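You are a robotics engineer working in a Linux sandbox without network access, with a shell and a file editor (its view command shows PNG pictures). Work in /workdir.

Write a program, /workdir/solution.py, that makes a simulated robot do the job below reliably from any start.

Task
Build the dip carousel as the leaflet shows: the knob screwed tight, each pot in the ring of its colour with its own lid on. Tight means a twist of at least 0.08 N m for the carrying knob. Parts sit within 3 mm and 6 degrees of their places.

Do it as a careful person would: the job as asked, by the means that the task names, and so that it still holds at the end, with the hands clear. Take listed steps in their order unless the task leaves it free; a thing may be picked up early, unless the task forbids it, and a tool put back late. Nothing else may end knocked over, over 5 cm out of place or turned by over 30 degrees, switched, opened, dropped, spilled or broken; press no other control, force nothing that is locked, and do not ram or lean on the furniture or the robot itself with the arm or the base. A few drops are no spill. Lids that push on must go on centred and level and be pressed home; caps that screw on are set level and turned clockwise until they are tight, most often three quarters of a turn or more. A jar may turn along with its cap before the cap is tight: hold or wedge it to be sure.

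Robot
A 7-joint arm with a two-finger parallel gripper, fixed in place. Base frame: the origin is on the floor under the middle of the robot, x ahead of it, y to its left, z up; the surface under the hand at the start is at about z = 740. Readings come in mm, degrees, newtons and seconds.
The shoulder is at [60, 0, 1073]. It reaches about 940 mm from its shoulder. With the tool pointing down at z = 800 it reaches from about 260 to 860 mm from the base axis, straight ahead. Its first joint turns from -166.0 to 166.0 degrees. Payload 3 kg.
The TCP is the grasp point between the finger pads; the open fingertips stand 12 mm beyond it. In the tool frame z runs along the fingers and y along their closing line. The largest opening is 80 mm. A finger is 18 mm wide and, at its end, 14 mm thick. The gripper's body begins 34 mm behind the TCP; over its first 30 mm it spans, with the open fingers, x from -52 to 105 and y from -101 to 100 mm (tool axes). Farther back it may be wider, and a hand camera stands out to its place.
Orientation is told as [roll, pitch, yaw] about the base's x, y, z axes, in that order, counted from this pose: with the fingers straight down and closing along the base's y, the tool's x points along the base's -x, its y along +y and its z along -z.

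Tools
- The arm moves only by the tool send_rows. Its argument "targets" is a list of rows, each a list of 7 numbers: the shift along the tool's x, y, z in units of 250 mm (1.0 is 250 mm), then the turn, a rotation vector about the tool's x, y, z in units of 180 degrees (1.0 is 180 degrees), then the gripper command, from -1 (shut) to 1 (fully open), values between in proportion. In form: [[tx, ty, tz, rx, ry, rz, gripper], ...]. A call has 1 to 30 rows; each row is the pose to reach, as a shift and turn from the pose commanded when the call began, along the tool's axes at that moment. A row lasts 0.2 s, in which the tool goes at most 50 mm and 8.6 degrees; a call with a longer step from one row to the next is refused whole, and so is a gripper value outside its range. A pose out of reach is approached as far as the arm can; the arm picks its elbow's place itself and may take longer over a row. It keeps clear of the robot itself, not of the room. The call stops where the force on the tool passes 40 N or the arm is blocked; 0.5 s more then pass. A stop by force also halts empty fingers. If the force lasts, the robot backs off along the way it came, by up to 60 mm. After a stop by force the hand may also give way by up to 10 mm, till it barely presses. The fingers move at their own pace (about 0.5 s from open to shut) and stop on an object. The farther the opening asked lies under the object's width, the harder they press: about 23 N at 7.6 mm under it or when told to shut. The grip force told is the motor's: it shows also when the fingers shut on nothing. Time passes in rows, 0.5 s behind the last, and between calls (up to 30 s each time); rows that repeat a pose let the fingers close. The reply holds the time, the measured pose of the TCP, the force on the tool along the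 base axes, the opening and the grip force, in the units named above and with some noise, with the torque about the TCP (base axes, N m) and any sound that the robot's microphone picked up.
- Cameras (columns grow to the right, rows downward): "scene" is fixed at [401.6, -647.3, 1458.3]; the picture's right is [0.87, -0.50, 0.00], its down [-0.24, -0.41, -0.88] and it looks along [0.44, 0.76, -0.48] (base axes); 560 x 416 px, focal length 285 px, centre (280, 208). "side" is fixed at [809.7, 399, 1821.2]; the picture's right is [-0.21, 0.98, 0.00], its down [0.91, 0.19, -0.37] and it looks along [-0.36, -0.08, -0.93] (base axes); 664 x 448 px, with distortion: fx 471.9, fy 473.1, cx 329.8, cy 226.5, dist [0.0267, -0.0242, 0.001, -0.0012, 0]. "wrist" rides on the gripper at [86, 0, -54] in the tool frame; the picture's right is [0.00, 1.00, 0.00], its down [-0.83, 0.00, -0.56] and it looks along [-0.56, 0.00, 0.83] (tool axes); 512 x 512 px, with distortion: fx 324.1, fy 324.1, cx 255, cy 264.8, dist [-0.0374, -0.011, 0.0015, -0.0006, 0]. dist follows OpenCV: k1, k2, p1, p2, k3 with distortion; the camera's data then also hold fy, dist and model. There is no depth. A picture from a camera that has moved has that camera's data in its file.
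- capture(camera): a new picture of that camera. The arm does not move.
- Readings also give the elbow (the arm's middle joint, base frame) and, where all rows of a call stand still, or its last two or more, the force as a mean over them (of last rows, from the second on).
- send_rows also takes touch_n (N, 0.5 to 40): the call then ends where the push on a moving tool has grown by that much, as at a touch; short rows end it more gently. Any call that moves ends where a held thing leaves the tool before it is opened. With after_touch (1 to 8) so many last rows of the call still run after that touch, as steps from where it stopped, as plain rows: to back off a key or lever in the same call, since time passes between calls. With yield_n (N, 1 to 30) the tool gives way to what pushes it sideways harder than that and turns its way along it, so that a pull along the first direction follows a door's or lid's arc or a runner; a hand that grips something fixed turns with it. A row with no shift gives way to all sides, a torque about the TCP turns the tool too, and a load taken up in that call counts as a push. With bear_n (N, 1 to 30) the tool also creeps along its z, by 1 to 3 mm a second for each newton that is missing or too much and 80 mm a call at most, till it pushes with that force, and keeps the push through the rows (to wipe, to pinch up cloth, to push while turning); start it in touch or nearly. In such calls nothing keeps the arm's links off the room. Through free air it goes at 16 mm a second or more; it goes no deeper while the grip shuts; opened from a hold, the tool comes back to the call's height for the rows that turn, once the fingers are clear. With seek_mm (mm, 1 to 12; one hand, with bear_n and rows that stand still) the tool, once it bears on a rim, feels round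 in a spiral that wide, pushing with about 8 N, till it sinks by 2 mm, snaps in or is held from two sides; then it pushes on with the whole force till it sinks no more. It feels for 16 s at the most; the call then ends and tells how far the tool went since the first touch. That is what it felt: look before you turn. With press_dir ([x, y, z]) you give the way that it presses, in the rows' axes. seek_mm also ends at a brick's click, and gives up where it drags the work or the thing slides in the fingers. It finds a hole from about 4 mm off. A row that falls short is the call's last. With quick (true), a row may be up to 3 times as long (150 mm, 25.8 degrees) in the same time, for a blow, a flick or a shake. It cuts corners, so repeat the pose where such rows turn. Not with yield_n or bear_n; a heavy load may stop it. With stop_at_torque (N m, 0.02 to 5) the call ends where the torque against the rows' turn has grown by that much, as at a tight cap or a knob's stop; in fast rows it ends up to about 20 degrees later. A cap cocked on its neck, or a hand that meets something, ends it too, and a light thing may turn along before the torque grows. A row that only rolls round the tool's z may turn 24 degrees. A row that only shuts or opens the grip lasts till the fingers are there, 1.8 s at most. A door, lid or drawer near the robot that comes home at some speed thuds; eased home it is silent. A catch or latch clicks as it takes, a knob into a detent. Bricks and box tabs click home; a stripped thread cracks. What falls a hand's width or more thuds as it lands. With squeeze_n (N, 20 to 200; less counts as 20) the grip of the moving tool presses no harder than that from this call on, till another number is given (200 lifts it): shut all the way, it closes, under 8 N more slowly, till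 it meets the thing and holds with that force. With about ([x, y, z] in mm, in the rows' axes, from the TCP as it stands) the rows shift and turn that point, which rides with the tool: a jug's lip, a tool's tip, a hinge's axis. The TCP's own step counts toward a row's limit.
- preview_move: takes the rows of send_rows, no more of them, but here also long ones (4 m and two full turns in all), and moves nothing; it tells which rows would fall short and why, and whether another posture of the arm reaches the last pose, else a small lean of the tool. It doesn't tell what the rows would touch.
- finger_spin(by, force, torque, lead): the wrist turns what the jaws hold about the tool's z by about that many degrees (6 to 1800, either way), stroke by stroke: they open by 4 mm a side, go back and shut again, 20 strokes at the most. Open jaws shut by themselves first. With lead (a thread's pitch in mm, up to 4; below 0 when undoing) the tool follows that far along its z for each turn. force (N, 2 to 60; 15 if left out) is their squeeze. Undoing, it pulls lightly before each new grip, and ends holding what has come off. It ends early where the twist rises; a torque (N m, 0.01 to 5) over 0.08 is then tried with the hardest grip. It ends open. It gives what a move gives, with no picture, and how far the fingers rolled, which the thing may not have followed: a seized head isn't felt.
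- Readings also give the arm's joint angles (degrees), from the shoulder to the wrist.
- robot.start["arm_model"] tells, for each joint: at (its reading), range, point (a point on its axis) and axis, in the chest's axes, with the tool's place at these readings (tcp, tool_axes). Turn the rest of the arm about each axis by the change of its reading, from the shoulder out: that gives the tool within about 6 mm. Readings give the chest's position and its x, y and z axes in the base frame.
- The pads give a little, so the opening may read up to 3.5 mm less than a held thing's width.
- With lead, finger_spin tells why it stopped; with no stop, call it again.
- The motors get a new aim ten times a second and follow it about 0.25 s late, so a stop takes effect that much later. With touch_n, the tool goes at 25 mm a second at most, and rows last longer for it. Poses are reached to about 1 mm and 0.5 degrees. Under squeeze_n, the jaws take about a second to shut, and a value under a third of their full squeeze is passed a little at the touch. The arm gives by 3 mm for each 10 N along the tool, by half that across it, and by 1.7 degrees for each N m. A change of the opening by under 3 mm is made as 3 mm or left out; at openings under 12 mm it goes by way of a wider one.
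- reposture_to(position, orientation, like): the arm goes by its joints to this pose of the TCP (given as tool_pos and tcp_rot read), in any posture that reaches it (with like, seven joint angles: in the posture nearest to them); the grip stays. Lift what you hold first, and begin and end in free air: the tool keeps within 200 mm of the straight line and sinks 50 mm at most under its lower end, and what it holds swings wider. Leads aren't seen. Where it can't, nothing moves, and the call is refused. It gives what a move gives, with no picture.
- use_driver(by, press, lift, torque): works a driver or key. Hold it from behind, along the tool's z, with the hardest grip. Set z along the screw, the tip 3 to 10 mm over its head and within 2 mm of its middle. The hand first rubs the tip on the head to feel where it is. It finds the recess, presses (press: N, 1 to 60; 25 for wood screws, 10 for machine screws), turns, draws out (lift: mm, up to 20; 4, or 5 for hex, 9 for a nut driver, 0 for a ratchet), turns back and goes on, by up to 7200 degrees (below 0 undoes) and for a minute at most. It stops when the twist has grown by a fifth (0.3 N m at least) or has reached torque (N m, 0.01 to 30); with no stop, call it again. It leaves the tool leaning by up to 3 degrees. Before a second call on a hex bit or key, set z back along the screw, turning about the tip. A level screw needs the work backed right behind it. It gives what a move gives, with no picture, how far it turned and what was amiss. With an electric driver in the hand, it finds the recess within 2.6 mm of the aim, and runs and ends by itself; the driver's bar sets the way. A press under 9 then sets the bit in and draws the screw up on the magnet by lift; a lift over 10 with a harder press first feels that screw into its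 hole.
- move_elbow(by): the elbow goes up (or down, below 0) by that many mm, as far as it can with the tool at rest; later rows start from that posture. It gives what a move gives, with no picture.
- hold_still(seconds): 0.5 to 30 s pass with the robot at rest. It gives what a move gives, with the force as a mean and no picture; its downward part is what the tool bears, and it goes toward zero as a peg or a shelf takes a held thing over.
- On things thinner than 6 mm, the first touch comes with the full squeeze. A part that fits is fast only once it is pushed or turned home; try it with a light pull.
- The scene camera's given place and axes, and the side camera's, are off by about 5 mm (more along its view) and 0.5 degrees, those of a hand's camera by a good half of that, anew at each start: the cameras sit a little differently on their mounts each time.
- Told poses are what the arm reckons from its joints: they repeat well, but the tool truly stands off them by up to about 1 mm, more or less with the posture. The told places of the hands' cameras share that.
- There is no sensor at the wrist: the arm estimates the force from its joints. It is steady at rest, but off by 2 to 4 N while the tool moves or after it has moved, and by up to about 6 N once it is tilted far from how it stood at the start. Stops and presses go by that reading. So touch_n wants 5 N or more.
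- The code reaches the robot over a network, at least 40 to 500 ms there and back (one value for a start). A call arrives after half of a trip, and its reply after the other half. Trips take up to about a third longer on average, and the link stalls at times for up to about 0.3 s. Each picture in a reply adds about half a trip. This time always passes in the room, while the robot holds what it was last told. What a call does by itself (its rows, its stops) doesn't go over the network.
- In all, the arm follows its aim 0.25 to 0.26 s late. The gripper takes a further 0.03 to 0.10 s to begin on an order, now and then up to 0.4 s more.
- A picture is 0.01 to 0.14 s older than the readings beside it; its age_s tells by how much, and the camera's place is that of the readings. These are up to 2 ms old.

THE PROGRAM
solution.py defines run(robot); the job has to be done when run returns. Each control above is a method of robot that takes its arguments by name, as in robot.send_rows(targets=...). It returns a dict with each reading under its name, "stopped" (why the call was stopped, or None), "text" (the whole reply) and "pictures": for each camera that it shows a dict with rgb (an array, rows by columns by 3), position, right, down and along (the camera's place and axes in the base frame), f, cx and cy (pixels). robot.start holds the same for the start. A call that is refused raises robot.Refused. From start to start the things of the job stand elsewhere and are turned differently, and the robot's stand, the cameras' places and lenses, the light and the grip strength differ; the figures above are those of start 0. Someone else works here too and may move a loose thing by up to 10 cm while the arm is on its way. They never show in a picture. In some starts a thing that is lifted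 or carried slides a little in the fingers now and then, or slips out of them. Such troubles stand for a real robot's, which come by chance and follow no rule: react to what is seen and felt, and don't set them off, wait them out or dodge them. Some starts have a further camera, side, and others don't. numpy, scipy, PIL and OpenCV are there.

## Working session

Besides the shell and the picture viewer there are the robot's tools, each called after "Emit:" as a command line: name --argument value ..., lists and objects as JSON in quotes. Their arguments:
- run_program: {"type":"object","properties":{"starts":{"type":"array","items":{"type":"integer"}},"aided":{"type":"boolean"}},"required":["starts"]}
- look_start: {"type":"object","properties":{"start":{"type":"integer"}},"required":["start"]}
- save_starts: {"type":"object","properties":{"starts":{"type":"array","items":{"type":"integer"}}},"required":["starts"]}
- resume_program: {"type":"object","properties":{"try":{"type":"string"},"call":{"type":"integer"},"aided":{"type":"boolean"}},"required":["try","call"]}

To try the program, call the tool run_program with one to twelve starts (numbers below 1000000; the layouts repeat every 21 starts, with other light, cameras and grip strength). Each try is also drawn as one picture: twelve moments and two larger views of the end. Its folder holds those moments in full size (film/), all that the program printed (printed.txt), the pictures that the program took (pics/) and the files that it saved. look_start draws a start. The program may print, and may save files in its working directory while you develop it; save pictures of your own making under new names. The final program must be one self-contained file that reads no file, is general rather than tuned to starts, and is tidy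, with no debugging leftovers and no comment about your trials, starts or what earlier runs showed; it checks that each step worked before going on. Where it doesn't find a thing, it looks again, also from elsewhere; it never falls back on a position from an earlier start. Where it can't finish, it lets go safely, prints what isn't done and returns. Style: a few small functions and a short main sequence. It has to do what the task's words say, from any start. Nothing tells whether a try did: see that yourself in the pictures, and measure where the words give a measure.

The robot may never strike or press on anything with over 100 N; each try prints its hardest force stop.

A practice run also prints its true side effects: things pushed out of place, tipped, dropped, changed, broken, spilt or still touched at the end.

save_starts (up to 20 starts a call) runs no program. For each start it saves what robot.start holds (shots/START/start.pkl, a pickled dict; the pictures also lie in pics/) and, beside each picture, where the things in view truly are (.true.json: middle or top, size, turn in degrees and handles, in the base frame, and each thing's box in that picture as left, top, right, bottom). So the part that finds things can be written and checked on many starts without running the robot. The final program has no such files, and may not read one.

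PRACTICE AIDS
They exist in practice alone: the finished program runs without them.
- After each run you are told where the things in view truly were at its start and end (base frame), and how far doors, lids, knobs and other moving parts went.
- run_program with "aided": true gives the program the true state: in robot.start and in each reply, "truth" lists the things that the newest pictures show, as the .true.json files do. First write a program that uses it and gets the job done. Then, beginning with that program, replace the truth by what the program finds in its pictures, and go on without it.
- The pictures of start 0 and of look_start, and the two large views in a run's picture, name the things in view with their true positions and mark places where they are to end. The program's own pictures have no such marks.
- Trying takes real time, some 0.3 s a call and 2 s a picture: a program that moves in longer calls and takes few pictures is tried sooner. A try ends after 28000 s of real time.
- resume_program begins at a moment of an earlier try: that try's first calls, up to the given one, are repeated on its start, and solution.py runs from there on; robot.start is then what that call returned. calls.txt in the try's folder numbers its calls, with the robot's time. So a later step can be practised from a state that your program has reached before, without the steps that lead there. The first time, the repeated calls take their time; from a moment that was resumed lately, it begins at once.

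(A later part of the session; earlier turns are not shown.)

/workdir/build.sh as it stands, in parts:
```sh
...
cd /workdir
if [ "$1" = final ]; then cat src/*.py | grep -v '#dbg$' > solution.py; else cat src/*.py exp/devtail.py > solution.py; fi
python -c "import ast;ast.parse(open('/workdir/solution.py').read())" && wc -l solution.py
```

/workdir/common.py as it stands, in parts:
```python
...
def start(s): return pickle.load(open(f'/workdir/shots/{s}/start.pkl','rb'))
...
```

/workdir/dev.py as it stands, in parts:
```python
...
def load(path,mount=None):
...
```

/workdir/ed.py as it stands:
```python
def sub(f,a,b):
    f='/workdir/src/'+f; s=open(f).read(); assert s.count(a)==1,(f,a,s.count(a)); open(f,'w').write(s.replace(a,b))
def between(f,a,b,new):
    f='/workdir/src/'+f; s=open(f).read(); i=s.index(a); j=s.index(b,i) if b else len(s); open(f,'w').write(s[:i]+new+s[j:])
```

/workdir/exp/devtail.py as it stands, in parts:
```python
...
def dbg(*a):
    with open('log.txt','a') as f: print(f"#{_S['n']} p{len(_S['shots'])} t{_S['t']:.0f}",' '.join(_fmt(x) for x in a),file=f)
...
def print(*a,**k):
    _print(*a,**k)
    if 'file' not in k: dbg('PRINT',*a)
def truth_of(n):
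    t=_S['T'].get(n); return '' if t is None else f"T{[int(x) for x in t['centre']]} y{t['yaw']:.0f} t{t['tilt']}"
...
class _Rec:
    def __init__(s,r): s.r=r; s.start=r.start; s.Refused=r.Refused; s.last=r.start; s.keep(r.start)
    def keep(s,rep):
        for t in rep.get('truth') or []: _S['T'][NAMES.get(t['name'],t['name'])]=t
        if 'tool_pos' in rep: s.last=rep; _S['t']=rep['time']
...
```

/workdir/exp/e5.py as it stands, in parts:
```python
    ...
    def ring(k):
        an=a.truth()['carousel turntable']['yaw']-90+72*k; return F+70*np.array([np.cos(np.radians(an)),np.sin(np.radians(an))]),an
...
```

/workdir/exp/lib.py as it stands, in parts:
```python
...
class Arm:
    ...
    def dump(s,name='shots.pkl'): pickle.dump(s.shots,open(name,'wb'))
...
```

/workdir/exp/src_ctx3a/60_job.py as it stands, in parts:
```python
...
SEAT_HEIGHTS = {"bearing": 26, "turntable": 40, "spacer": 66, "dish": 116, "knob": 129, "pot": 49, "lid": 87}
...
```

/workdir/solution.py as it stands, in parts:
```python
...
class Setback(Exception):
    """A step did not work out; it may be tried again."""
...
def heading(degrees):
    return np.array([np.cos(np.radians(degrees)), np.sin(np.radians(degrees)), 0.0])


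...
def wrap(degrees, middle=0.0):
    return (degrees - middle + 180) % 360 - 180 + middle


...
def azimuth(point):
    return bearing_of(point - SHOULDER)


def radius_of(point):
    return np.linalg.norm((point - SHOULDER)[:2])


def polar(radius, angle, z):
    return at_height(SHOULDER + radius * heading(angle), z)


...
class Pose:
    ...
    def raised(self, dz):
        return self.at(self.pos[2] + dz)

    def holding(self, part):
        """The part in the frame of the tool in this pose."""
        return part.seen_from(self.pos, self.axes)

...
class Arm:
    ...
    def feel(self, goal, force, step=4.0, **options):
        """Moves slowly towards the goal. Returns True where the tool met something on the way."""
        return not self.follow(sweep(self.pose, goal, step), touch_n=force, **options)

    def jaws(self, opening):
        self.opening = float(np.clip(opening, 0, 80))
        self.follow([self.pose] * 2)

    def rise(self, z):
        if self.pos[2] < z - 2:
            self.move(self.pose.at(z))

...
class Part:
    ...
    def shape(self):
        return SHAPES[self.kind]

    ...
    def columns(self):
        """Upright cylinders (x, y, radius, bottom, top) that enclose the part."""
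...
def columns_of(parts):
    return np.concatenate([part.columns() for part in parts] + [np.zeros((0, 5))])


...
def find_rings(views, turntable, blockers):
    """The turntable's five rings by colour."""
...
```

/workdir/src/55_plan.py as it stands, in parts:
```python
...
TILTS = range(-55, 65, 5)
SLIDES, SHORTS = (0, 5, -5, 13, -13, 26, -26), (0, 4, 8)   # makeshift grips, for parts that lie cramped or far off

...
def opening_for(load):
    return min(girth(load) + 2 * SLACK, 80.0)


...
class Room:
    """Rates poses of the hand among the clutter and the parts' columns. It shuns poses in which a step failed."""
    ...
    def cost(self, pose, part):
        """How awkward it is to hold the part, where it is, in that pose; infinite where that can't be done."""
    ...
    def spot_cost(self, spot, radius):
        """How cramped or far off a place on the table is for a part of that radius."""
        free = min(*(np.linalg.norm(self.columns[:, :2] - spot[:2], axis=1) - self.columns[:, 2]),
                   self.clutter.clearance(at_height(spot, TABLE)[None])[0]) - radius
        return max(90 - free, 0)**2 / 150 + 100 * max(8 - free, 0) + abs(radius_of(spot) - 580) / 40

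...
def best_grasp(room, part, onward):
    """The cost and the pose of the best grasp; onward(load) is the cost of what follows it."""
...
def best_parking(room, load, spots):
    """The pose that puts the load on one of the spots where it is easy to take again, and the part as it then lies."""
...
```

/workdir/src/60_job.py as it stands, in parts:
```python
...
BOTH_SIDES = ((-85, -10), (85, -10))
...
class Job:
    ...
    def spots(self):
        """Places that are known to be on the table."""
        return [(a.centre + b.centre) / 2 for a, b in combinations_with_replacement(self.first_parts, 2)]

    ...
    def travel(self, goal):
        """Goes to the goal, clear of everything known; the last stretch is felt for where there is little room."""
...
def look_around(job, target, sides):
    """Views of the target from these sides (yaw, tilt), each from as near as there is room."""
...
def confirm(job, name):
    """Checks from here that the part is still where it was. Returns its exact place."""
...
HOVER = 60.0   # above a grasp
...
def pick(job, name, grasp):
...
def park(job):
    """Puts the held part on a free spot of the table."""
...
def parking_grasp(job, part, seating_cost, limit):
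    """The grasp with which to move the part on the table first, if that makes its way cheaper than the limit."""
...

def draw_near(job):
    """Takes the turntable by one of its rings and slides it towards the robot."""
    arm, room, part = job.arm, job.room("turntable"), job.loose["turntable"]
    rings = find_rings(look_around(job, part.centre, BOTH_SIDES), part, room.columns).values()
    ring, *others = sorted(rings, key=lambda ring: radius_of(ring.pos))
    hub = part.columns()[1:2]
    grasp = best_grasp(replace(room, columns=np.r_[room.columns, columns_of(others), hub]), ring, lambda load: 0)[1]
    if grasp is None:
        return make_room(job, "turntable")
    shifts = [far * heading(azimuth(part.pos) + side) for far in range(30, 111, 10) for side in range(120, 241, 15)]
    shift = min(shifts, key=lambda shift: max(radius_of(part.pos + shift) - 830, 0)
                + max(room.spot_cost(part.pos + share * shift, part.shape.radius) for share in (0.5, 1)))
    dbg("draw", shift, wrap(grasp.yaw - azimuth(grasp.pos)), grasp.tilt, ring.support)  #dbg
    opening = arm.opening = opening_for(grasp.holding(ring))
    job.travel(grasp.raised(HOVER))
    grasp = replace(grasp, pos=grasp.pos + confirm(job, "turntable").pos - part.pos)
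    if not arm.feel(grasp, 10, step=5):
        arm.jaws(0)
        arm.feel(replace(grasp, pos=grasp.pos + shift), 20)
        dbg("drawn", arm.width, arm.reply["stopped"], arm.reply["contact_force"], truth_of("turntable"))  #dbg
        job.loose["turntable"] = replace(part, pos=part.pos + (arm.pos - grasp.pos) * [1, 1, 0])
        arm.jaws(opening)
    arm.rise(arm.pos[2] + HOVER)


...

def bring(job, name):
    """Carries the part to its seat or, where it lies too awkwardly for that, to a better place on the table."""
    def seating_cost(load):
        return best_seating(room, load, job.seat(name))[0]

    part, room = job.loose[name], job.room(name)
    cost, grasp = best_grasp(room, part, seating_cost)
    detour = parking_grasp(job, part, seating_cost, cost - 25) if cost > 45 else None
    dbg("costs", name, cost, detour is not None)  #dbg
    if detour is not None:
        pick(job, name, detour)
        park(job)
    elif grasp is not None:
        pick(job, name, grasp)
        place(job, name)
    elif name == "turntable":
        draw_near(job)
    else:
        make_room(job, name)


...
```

```bash
cd /workdir && ls shots | tr '\n' ' '; ls shots/0 shots/0/pics; python - <<'E'
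import json,glob,numpy as np,collections
L={}
for s in range(21):
    T={}
    for st in (s,s+21):
        for f in glob.glob(f'shots/{st}/pics/*.true.json'):
            d=json.load(open(f))
            things=d if isinstance(d,list) else d.get('things',d)
            for t in things: T[t['name']]=t
    L[s]=T
print(list(L[0].values())[0])
import pickle; pickle.dump(L,open('cache/layouts.pkl','wb'))
for s,T in L.items():
    rows=[]
    for n,t in T.items():
        c=t.get('centre') or t.get('middle')
        if any(k in n for k in('bearing ring','turntable','spacer','garnish','dip pot','pot lid','carrying')):
            rows.append((np.hypot(c[0]-60,c[1]),np.hypot(c[0],c[1]),n))
    rows.sort(reverse=True)
    print(s,len(rows),*[f'{n}:{r:.0f}({b:.0f})' for r,b,n in rows[:3]])
E
```

```text
0 1 10 11 12 13 14 15 16 17 18 19 2 20 21 22 23 24 25 26 27 28 29 3 30 31 32 33 34 35 36 37 38 39 4 5 6 7 8 9 shots/0:
pics
start.pkl

shots/0/pics:
000_scene.json
000_scene.png
000_scene.true.json
000_side.json
000_side.png
000_side.true.json
000_wrist.json
000_wrist.png
000_wrist.true.json
{'name': 'bearing ring', 'centre': [461.0, 718.0, 747.0], 'size': [44.0, 44.0, 14.0], 'yaw': 106.0, 'tilt': 0, 'foot_top_z': [740.0, 754.0], 'box': [163, 194, 173, 201]}
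0 15 carousel turntable:882(922) bearing ring:822(853) red dip pot:722(782)
1 15 carousel turntable:885(923) garnish dish:789(818) green dip pot:682(738)
2 15 purple dip pot:805(862) yellow dip pot:760(815) red dip pot:658(717)
3 15 spacer tube:836(866) carousel turntable:805(850) yellow dip pot:780(840)
4 15 carousel turntable:819(859) red pot lid:783(843) garnish dish:744(773)
5 15 carousel turntable:830(879) red pot lid:824(884) garnish dish:796(833)
6 15 red dip pot:858(911) red pot lid:841(890) carousel turntable:802(816)
7 15 garnish dish:848(875) green dip pot:838(898) carousel turntable:830(872)
8 15 green dip pot:885(945) carousel turntable:858(902) garnish dish:804(834)
9 15 carousel turntable:877(923) blue dip pot:823(883) garnish dish:812(848)
10 15 red dip pot:800(860) carousel turntable:796(842) spacer tube:795(826)
11 15 carousel turntable:801(847) red dip pot:755(814) garnish dish:743(777)
12 15 carousel turntable:839(883) red dip pot:830(889) garnish dish:709(743)
13 15 garnish dish:835(868) carousel turntable:832(877) red pot lid:762(822)
14 15 green dip pot:863(922) carousel turntable:829(879) garnish dish:786(822)
15 15 carousel turntable:815(856) spacer tube:731(780) purple dip pot:727(786)
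16 15 green dip pot:892(952) carousel turntable:869(914) spacer tube:841(893)
17 15 spacer tube:857(888) carousel turntable:746(790) red dip pot:688(746)
18 15 carousel turntable:839(885) garnish dish:831(865) blue dip pot:792(852)
19 15 garnish dish:765(796) purple dip pot:723(783) carousel turntable:651(696)
20 15 garnish dish:810(837) carousel turntable:797(840) yellow dip pot:791(851)
```

```bash
cd /workdir && grep -l "is not where it was\|did not close" runs/0{16,17,18,19,20,21,22,23,24,25,26}_*/log.txt 2>/dev/null | wc -l; ls runs | wc -l; ls runs | tr '\n' ' '
```

```text
21
76
003_start0 004_start0 005_start0 006_start11 007_start11 008_start11 009_start11 010_start11 011_start42 011_start44 011_start46 011_start48 011_start50 011_start53 011_start58 011_start61 012_start44 013_start44 014_start44 015_start44 016_start42 016_start48 017_start42 018_start45 019_start45 020_start63 020_start64 020_start65 020_start66 020_start67 020_start68 020_start70 021_start64 021_start65 021_start66 021_start67 021_start69 021_start71 021_start72 021_start73 021_start74 021_start75 022_start65 022_start75 022_start76 022_start77 022_start78 022_start79 022_start80 022_start81 022_start82 022_start83 023_start83 024_start79 024_start83 024_start84 025_start79 025_start83 025_start84 026_start100 026_start103 026_start84 026_start86 026_start89 026_start91 026_start94 026_start99 027_start85 027_start87 027_start92 028_start210 028_start211 028_start212 028_start213 028_start214 028_start215 
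```

```bash
cd /workdir && cat > t51.py <<'E'
import glob,re,pickle,numpy as np
L=pickle.load(open('cache/layouts.pkl','rb'))
N={'bearing':'bearing ring','turntable':'carousel turntable','spacer':'spacer tube','dish':'garnish dish','knob':'carrying knob'}
for c in 'red yellow green blue purple'.split(): N[c+' pot']=c+' dip pot'; N[c+' lid']=c+' pot lid'
tot=0
for d in sorted(glob.glob('runs/0*_start*')):
    try: S=pickle.load(open(d+'/shots.pkl','rb'))
    except Exception: continue
    if not isinstance(S,list) or len(S)<60: continue
    st=int(d.split('start')[1]); first={}; seen=set(); tot+=1
    for i,s in enumerate(S):
        for t in s.get('truth') or []:
            n=t['name']; c=np.array(t['centre'])
            if n not in first: first[n]=(c,t['tilt'],t['yaw']); continue
            if n in seen: continue
            dd=np.linalg.norm(c-first[n][0])
            if dd>5:
                seen.add(n)
                if abs(c[2]-first[n][0][2])<1.5 and abs(t['tilt']-first[n][1])<2 and dd<105 and s['width']>0:
                    f=first[n][0]
                    print(d,i,n,'moved %.0f'%dd,'dir %.0f'%np.degrees(np.arctan2(*(c-f)[1::-1])),'r %.0f -> %.0f'%(np.hypot(f[0]-60,f[1]),np.hypot(c[0]-60,c[1])),'dyaw',t['yaw']-first[n][2])
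print(tot)
E
python t51.py
```

```text
runs/016_start48 49 blue dip pot moved 85 dir -58 r 700 -> 715 dyaw 4.0
runs/018_start45 91 marble carousel foot moved 5 dir -101 r 657 -> 654 dyaw 0.0
runs/020_start63 35 garnish dish moved 72 dir -7 r 677 -> 712 dyaw -9.0
runs/021_start64 62 purple dip pot moved 66 dir -97 r 656 -> 636 dyaw -3.0
runs/021_start66 66 red pot lid moved 84 dir -55 r 555 -> 618 dyaw 1.0
runs/021_start69 66 red pot lid moved 55 dir -62 r 841 -> 835 dyaw 0.0
runs/021_start74 24 bearing ring moved 80 dir -32 r 585 -> 607 dyaw -1.0
runs/021_start75 27 carousel turntable moved 76 dir 64 r 839 -> 911 dyaw -1.0
runs/022_start65 70 yellow pot lid moved 82 dir -40 r 315 -> 313 dyaw 2.0
runs/022_start75 49 yellow dip pot moved 78 dir 91 r 578 -> 587 dyaw -3.0
runs/022_start76 51 yellow dip pot moved 54 dir 53 r 729 -> 767 dyaw -2.0
runs/022_start79 40 carrying knob moved 85 dir 146 r 626 -> 600 dyaw -89.0
runs/022_start80 27 carousel turntable moved 61 dir 63 r 746 -> 804 dyaw 0.0
runs/024_start79 147 spacer tube moved 6 dir -31 r 841 -> 844 dyaw -1.0
runs/024_start83 24 bearing ring moved 25 dir -58 r 574 -> 567 dyaw 0.0
runs/024_start83 108 garnish dish moved 37 dir -46 r 810 -> 797 dyaw -1.0
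runs/024_start84 52 carrying knob moved 5 dir -127 r 496 -> 491 dyaw -273.0
runs/025_start79 24 bearing ring moved 100 dir -44 r 673 -> 683 dyaw 3.0
runs/025_start79 279 green dip pot moved 9 dir 144 r 892 -> 885 dyaw 1.0
runs/025_start79 366 red pot lid moved 58 dir 104 r 546 -> 546 dyaw 13.0
runs/025_start79 424 green pot lid moved 6 dir 39 r 459 -> 465 dyaw -1.0
runs/025_start79 453 blue pot lid moved 48 dir 26 r 427 -> 473 dyaw -13.0
runs/025_start83 53 carousel turntable moved 97 dir -1 r 797 -> 865 dyaw 0.0
runs/025_start83 136 garnish dish moved 10 dir -66 r 810 -> 803 dyaw 0.0
runs/025_start83 165 carrying knob moved 79 dir 173 r 719 -> 663 dyaw 289.0
runs/025_start83 196 red dip pot moved 84 dir 31 r 414 -> 488 dyaw -11.0
runs/025_start83 254 green dip pot moved 13 dir 9 r 682 -> 695 dyaw -1.0
runs/025_start83 283 blue dip pot moved 48 dir 105 r 507 -> 508 dyaw 25.0
runs/025_start83 312 purple dip pot moved 44 dir 113 r 592 -> 582 dyaw 3.0
runs/025_start83 341 red pot lid moved 30 dir 70 r 499 -> 509 dyaw 3.0
runs/025_start83 399 green pot lid moved 22 dir 8 r 456 -> 477 dyaw 1.0
runs/025_start83 428 blue pot lid moved 38 dir 108 r 435 -> 432 dyaw 7.0
runs/025_start83 457 purple pot lid moved 78 dir 45 r 355 -> 424 dyaw 43.0
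runs/025_start84 24 carousel turntable moved 73 dir -163 r 882 -> 821 dyaw 0.0
runs/025_start84 82 spacer tube moved 8 dir -140 r 715 -> 707 dyaw 0.0
runs/025_start84 222 red dip pot moved 75 dir 125 r 722 -> 680 dyaw -3.0
runs/025_start84 309 blue dip pot moved 81 dir 37 r 355 -> 418 dyaw -2.0
runs/025_start84 338 purple pot lid moved 10 dir 163 r 545 -> 535 dyaw 3.0
runs/025_start84 368 red pot lid moved 76 dir 47 r 436 -> 503 dyaw -3.0
runs/025_start84 426 green pot lid moved 37 dir 36 r 350 -> 385 dyaw 21.0
runs/025_start84 455 blue pot lid moved 17 dir -59 r 630 -> 626 dyaw -1.0
runs/026_start86 78 blue pot lid moved 76 dir 85 r 595 -> 630 dyaw -10.0
runs/026_start89 113 purple dip pot moved 25 dir -14 r 512 -> 537 dyaw -2.0
runs/026_start89 154 blue pot lid moved 102 dir 23 r 491 -> 589 dyaw -27.0
runs/026_start91 25 bearing ring moved 55 dir 118 r 582 -> 598 dyaw -7.0
runs/026_start94 41 carrying knob moved 104 dir 138 r 598 -> 591 dyaw 45.0
runs/026_start99 66 carrying knob moved 94 dir 14 r 602 -> 675 dyaw 11.0
runs/026_start99 84 blue dip pot moved 59 dir -45 r 517 -> 556 dyaw 9.0
runs/027_start92 189 carrying knob moved 76 dir 157 r 592 -> 567 dyaw 10.0
49
```

```bash
cd /workdir && cat > t52.py <<'E'
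import pickle,numpy as np
L=pickle.load(open('cache/layouts.pkl','rb'))
rng=np.random.default_rng(0)
keys=('bearing ring','turntable','spacer','garnish','dip pot','pot lid','carrying')
res={k:[] for k in keys}
for s,T in L.items():
    P=[(n,np.array(t['centre'][:2]),max(t['size'][:2])/2) for n,t in T.items() if any(k in n for k in keys) or 'foot' in n]
    for n,c,R in P:
        if 'foot' in n: continue
        k=next(k for k in keys if k in n); out=[]
        while len(out)<300:
            a=rng.uniform(0,6.283); d=rng.uniform(50,100); q=c+d*np.array([np.cos(a),np.sin(a)])
            if all(np.linalg.norm(q-c2)>R+R2+10 for n2,c2,R2 in P if n2!=n) or rng.random()<0.001: out.append(np.hypot(q[0]-60,q[1]))
        res[k]+=out
allr=[]
for k,v in res.items():
    v=np.array(v); print(k,*[f'>{x}:{(v>x).mean()*100:.1f}%' for x in (885,895,905,915,930,950)])
    if k!='turntable': allr+=list(v)
v=np.array(allr); print('all',*[f'>{x}:{(v>x).mean()*100:.1f}%' for x in (885,895,905,915,930,950)])
E
python t52.py
```

```text
bearing ring >885:0.9% >895:0.6% >905:0.3% >915:0.1% >930:0.0% >950:0.0%
turntable >885:26.3% >895:20.7% >905:15.6% >915:11.6% >930:7.0% >950:2.8%
spacer >885:5.0% >895:3.8% >905:2.8% >915:1.7% >930:0.6% >950:0.0%
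garnish >885:5.9% >895:3.8% >905:2.1% >915:0.9% >930:0.2% >950:0.0%
dip pot >885:2.8% >895:2.4% >905:1.9% >915:1.5% >930:1.0% >950:0.4%
pot lid >885:0.6% >895:0.5% >905:0.3% >915:0.1% >930:0.0% >950:0.0%
carrying >885:0.2% >895:0.0% >905:0.0% >915:0.0% >930:0.0% >950:0.0%
all >885:2.1% >895:1.6% >905:1.2% >915:0.8% >930:0.4% >950:0.2%
```

```bash
cd /workdir && python - <<'E'
from ed import *
sub('55_plan.py','''SLIDES, SHORTS = (0, 5, -5, 13, -13, 26, -26), (0, 4, 8)   # makeshift grips, for parts that lie cramped or far off''',
'''SLIDES, SHORTS = (0, 5, -5, 9, -9, 13, -13, 26, -26), (0, 4, 8)   # makeshift grips, for parts cramped or far off''')
between('60_job.py','def draw_near(job):','def bring(job, name):','''def ring_grasp(job, turntable):
    """The grasp of the turntable's nearest ring, and that ring."""
    room = job.room("turntable")
    rings = find_rings(look_around(job, turntable.centre, BOTH_SIDES), turntable, room.columns).values()
    ring, *others = sorted(rings, key=lambda ring: radius_of(ring.pos))
    room.columns = np.r_[room.columns, columns_of(others), turntable.columns()[1:2]]
    return best_grasp(room, ring, lambda load: 0)[1], ring


def near_side_grasp(job, part):
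    """A grasp as little short of the part's middle as the arm's length allows, and the part shifted by as much."""
    for share in (0.15, 0.3, 0.45, 0.6):
        handle = replace(part, pos=part.pos - share * part.shape.drums[-1][0] * heading(azimuth(part.pos)))
        grasp = best_grasp(job.room(part.name), handle, lambda load: 0)[1]
        if grasp is not None:
            break
    return grasp, handle


def draw_near(job, name):
    """Slides a part that lies too far off to be lifted towards the robot."""
    def shift_cost(shift):
        spots = max(room.spot_cost(part.pos + share * shift, part.shape.radius) for share in (0.5, 1))
        hand = room.cost(replace(grasp, pos=grasp.pos + shift), replace(handle, pos=handle.pos + shift))
        return max(radius_of(part.pos + shift) - 830, 0) + spots + min(hand, 300)

    arm, room, part = job.arm, job.room(name), job.loose[name]
    grasp, handle = (ring_grasp if name == "turntable" else near_side_grasp)(job, part)
    if grasp is None:
        return make_room(job, name)
    shift = min((far * heading(azimuth(part.pos) + side) for far in range(30, 111, 10) for side in range(120, 241, 15)),
                key=shift_cost)
    dbg("PRINT draw", name, radius_of(part.pos), shift, wrap(grasp.yaw - azimuth(grasp.pos)), grasp.tilt, grasp.pos - part.pos)  #dbg
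    opening = arm.opening = opening_for(grasp.holding(handle))
    job.travel(grasp.raised(HOVER))
    seen = confirm(job, name)
    grasp = replace(grasp, pos=grasp.pos + seen.centre - part.centre)
    if not arm.feel(grasp, 10, step=5):
        arm.jaws(0)
        dbg("pinch", arm.width, arm.pos - grasp.pos, arm.reply["joint angles"], truth_of(name))  #dbg
        arm.feel(replace(grasp, pos=grasp.pos + shift), 20)
        dbg("drawn", arm.width, arm.reply["stopped"], arm.reply["contact_force"], truth_of(name))  #dbg
        job.loose[name] = replace(seen, pos=seen.pos + (arm.pos - grasp.pos) * [1, 1, 0], rings=())
        arm.jaws(opening)
    arm.rise(arm.pos[2] + HOVER)


def make_room(job, name):
    """Moves away a loose part that lies close to the named one."""
    part = job.loose[name]
    for other in sorted(job.loose.values(), key=lambda other: np.linalg.norm(other.centre - part.centre))[1:]:
        if np.linalg.norm(other.centre - part.centre) < other.shape.radius + part.shape.radius + 45:
            grasp = parking_grasp(job, other, None, np.inf)
            parked = grasp and best_parking(job.room(other.name), grasp.holding(other), job.spots())[1]
            if parked and np.linalg.norm(parked.centre - other.centre) > 20:
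                pick(job, other.name, grasp)
                return park(job)
    job.lost[name] = job.loose.pop(name).centre
    raise Setback(f"the {name} can't be reached")


''')
sub('60_job.py','''    elif name == "turntable":
        draw_near(job)
''','''    elif name == "turntable" or radius_of(part.pos) > 860:
        draw_near(job, name)
''')
s=open('exp/devtail.py').read()
s=s.replace("s.last=r.start; s.keep(r.start)\n","""s.last=r.start; s.keep(r.start); s.fix()
    def fix(s):
        if 'wrist' not in (s.start.get('pictures') or {}): s.start=dict(s.start,pictures=s.r.capture(camera='wrist')['pictures'])
""")
open('exp/devtail.py','w').write(s)
E
./build.sh dev
cat > t53.py <<'E'
import numpy as np, time, solution as S
from solution import *
class NoClutter:
    def clearance(s,p): return np.full(len(p),200.)
def P(kind,x,y,colour=''): return Part(kind,np.array([x,y,740.]),colour=colour)
foot=P('foot',600,290)
class J:
    def __init__(s,cols): s.c=cols
    def room(s,n): return Room(NoClutter(),columns_of(s.c),[])
others=[foot,P('spacer',627,437),P('dish',437,562),P('lid',512,439,'blue'),P('turntable',638,666)]
b=P('bearing',526,764)
t=time.time(); g,h=near_side_grasp(J(others),b); print(g and (wrap(g.yaw-azimuth(g.pos)),g.tilt,g.pos),h.pos-b.pos,time.time()-t)
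for kind in SEAT_HEIGHTS:
    out=[]
    for r in range(885,930,5):
        p=Part(kind,polar(r,60,740)); j=J([foot])
        c,g=best_grasp(j.room(0),p,lambda l:0)
        if g: out.append(f'{r}:ok{g.tilt}'); continue
        g,h=near_side_grasp(j,p)
        out.append(f'{r}:{np.linalg.norm(h.pos-p.pos):.0f}/{g.tilt}' if g else f'{r}:-')
    print(kind,*out)
E
python t53.py
```

```text
1754 solution.py
Still running in the background as job /tmp/bash_jobs.1000/b12ac48d4d16 (pid 7774).
```

```bash
cd /workdir; cat /tmp/bash_jobs.1000/b12ac48d4d16/stdout; cat /tmp/bash_jobs.1000/b12ac48d4d16/stderr; cat /tmp/bash_jobs.1000/b12ac48d4d16/rc; ps aux | grep t53 | head
```

```text
1754 solution.py
(np.float64(161.19456898323585), 50, array([517.38720215, 755.39762403, 756.99087353])) [-1.71839786 -2.81728749  0.        ] 2.769141674041748
bearing 885:ok45 890:ok45 895:3/50 900:10/45 905:13/50 910:- 915:- 920:- 925:-
turntable 885:ok50 890:ok50 895:ok50 900:4/45 905:9/50 910:- 915:- 920:- 925:-
spacer 885:ok-40 890:ok50 895:ok-45 900:ok55 905:4/50 910:- 915:- 920:- 925:-
dish 885:ok45 890:ok45 895:5/45 900:10/45 905:15/40 910:20/40 915:- 920:- 925:-
knob 885:ok45 890:ok50 895:ok55 900:5/55 905:10/55 910:- 915:- 920:- 925:-
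pot 885:ok-40 890:ok50 895:ok55 900:ok55 905:7/-45 910:11/55 915:14/50 920:- 925:-
lid 885:ok40 890:ok50 895:ok50 900:3/55 905:- 910:- 915:- 920:- 925:-
0
agent     7913  0.0  0.0   4320  2632 ?        S    08:23   0:00 grep t53
```

Emit:
resume_program --try "028_start210" --call 59 --aided true

```text
start 210: the program ran to its end; ended at 1192 s after 384 calls; force stops 0; side effects: none; picture: runs/029_start210/film.png
truly, at the start (base frame, mm): bearing ring middle [461.0, 718.0, 747.0], turned 106.0 degrees; carousel turntable middle [638.0, 666.0, 753.0], turned 82.0 degrees; spacer tube middle [627.0, 437.0, 765.0], turned 101.0 degrees; garnish dish middle [437.0, 562.0, 747.0], turned 57.0 degrees; red dip pot middle [782.0, -21.0, 762.0], turned 76.0 degrees; red pot lid middle [480.0, 118.0, 755.0], turned 78.0 degrees; yellow dip pot middle [522.0, -61.0, 762.0], turned 58.0 degrees; yellow pot lid middle [647.0, 49.0, 755.0], turned 150.0 degrees; green dip pot middle [595.0, 154.0, 762.0], turned 167.0 degrees; green pot lid middle [391.0, 113.0, 755.0], turned 72.0 degrees; blue dip pot middle [413.0, -37.0, 762.0], turned 48.0 degrees; blue pot lid middle [512.0, 439.0, 755.0], turned -18.0 degrees; purple dip pot middle [595.0, -133.0, 762.0], turned 91.0 degrees; purple pot lid middle [604.0, -39.0, 755.0], turned -94.0 degrees; carrying knob middle [423.0, 337.0, 756.0], turned 152.0 degrees; marble carousel foot middle [600.0, 290.0, 806.0], turned -90.0 degrees
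truly, at the end (base frame, mm): bearing ring middle [601.0, 290.0, 773.0], turned 80.0 degrees; carousel turntable middle [600.0, 290.0, 793.0], turned -28.0 degrees; spacer tube middle [600.0, 290.0, 831.0], turned 130.0 degrees; garnish dish middle [600.0, 290.0, 863.0], turned 26.0 degrees; red dip pot middle [568.0, 229.0, 812.0], turned -105.0 degrees; red pot lid middle [568.0, 229.0, 842.0], turned -132.0 degrees; yellow dip pot middle [648.0, 240.0, 812.0], turned -2.0 degrees; yellow pot lid middle [648.0, 239.0, 842.0], turned 89.0 degrees; green dip pot middle [664.0, 322.0, 812.0], turned 156.0 degrees; green pot lid middle [664.0, 322.0, 842.0], turned -99.0 degrees; blue dip pot middle [590.0, 360.0, 812.0], turned 98.0 degrees; blue pot lid middle [591.0, 360.0, 842.0], turned 72.0 degrees; purple dip pot middle [530.0, 302.0, 812.0], turned -169.0 degrees; purple pot lid middle [531.0, 301.0, 842.0], turned 6.0 degrees; carrying knob middle [600.0, 290.0, 881.0], turned -74.0 degrees; carousel leaflet middle [834.0, 279.0, 873.0], turned -79.0 degrees
The carousel is built.
```

```bash
cd /workdir && head -30 runs/029_start210/log.txt | cut -c1-260
```

```text
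#11 p5 t145 calib [600.02 290.00 740.00] [-0.05 3.25 1.36] [0.20 -0.06 0.50] [87.28 0.28 -55.14] [-26.96 -26.91 87.05] [0.67 0.54 0.69 0.71]
#51 p24 t207 survey green pot:0.64*554 dish:0.67*552 turntable:0.78*498 blue lid:0.66*478 yellow lid:0.72*442 yellow pot:0.71*384 spacer:0.67*353 red lid:0.67*328 purple lid:0.67*297 red pot:0.60*280 purple pot:0.60*250 green lid:0.66*245 bearing:0.78*225 knob
#51 p24 t207 costs bearing inf False
#51 p24 t207 PRINT draw bearing 894.12 [-106.91 -25.88 0.00] 161.21 50 [-8.61 -8.60 16.99]
#52 p24 t226 unwind [33.00 4.00 46.30 114.00 -2.30 88.30 2.30] [155.90 459.50 1100.30]
#53 p24 t228 unwound [76.00 -18.10 2.10 133.80 0.80 64.30 -45.60] [151.90 440.70 1100.30]
#56 p25 t236 confirm bearing 0.61 [0.90 0.83 0.00] [0.66 0.06 0.00]
#58 p25 t241 pinch 41.40 [-0.05 -1.06 -0.19] [60.50 87.00 -8.90 37.20 -46.30 13.00 -114.60] T[528, 763, 747] y111 t0
#60 p25 t248 drawn 41.40 None [-2.40 1.50 -2.40] T[422, 738, 747] y111 t0
#62 p25 t251 costs bearing 16.94 False
#62 p25 t251 pick bearing yaw-az 26.01 tilt -15 r 821.27
#65 p26 t260 confirm bearing 0.72 [1.51 -0.54 0.00] [-0.38 -0.44 0.00]
#68 p26 t265 grip 42.20 [0.08 -0.36 -0.15] q [62.90 72.60 0.10 52.30 10.00 42.20 -34.00] [42.16 -33.63]
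#71 p27 t272    load bearing still 0.68 moved 0.69 [-0.19 0.12 0.51] 0.11 TRUE [-0.10 -0.31 0.65] 0
#73 p27 t278 down bearing [0 0] yaw-az 31.78 tilt -14.90 above end -0.40 [0.00 1.20 -2.20] q [30.70 27.40 -1.80 121.60 25.40 19.80 -54.20] [24.29 -47.68] T[600, 291, 834] y80 t0
#80 p29 t295 inspect bearing 0.70 [0.44 0.37 -1.00] 0.23 T[600, 290, 773] y80 t0
#80 p29 t295 costs turntable 24.73 False
#80 p29 t295 pick turntable yaw-az 160.97 tilt 40 r 881.33
#83 p30 t306 confirm turntable 0.69 [0.80 0.74 0.00] [0.64 0.21 0.00]
#86 p30 t312 grip 29.60 [0.16 -0.41 0.10] q [46.20 85.50 7.20 36.10 -42.10 24.40 -132.20] [22.44 -137.93]
#90 p31 t322    load turntable still 0.56 moved 0.59 [-0.85 0.16 0.46] -1.26 TRUE [-1.14 0.14 -0.70] 0
#92 p31 t341 down turntable [0 0] yaw-az 71.76 tilt 40.00 above end 0.90 [0.20 0.40 -3.90] q [73.10 49.20 -42.20 98.20 -5.00 61.50 -60.10] [73.97 -44.43] T[600, 290, 830] y-28 t0
#99 p33 t356 inspect turntable 0.61 [-0.09 0.22 -0.24] 0.60 T[600, 290, 793] y-28 t0
#99 p33 t356 costs spacer 2.08 False
#99 p33 t356 pick spacer yaw-az 2.41 tilt 0 r 715.56
#100 p33 t358 unwind [97.70 39.50 -66.30 109.70 31.10 56.90 75.50] [548.60 368.10 1100.10]
#101 p33 t362 unwound [36.40 -18.20 0.50 134.00 0.20 64.10 -45.20] [419.50 270.20 1099.80]
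#106 p34 t378 confirm spacer 0.49 [-0.34 -0.12 0.00] [-0.35 -0.61 0.00]
#109 p34 t384 grip 25.40 [-0.15 -0.19 -0.50] q [37.30 51.50 0.30 84.10 0.00 44.20 -2.40] [44.60 -2.40]
#112 p35 t389    load spacer still 0.61 moved 0.61 [-0.07 0.05 -0.04] 0.21 TRUE [-0.68 0.11 -0.30] 0
```

```bash
cd /workdir && python - <<'E'
from ed import *
sub('60_job.py','''        spots = max(room.spot_cost(part.pos + share * shift, part.shape.radius) for share in (0.5, 1))
        hand = room.cost(replace(grasp, pos=grasp.pos + shift), replace(handle, pos=handle.pos + shift))
        return max(radius_of(part.pos + shift) - 830, 0) + spots + min(hand, 300)
''','''        cramped = max(room.spot_cost(part.pos + share * shift, part.shape.radius) for share in (0.5, 1))
        awkward = room.cost(replace(grasp, pos=grasp.pos + shift), replace(handle, pos=handle.pos + shift))
        astray = np.linalg.norm((job.spots() - (part.pos + shift))[:, :2], axis=1).min()
        return max(radius_of(part.pos + shift) - 830, 0) + cramped + min(awkward, 300) + 5 * max(astray - 30, 0)
''')
sub('60_job.py','''        return [(a.centre + b.centre) / 2 for a, b in combinations_with_replacement(self.first_parts, 2)]''',
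'''        return np.array([(a.centre + b.centre) / 2 for a, b in combinations_with_replacement(self.first_parts, 2)])''')
E
./build.sh final; awk 'length>120 {print FILENAME": "FNR": "length": "$0}' solution.py; python -c "import solution"; ./build.sh dev; cat summ.py
```

```text
1674 solution.py
1755 solution.py
import sys,glob,re
for d in sorted(glob.glob(f'runs/{sys.argv[1]}_*')):
    L=open(d+'/log.txt').read().split('\n'); print('==',d[5:],[l.split()[-1] for l in L if ' cpu ' in l])
    for l in L:
        m=re.search(r'survey (.*) missing (.*)',l)
        if m:
            v=sorted((float(x[2]),x[0].strip(),x[1]) for x in re.findall(r'([a-z ]+):([\d.]+)\*(\d+)',m[1]))
            if l is [x for x in L if ' survey ' in x][0]: print('   survey',v[:2],m[2])
        m=re.search(r'load ([a-z ]+) still ([\d.]+) moved ([\d.]+)',l)
        if m and float(m[3])>1.25*float(m[2])+.06: print('  ',l[:130])
        if 'PRINT' in l or 'SOUND' in l or 'DROP' in l or (' down ' in l and '[0 0]' not in l) or 'parked' in l: print('  ',l[:130])
```

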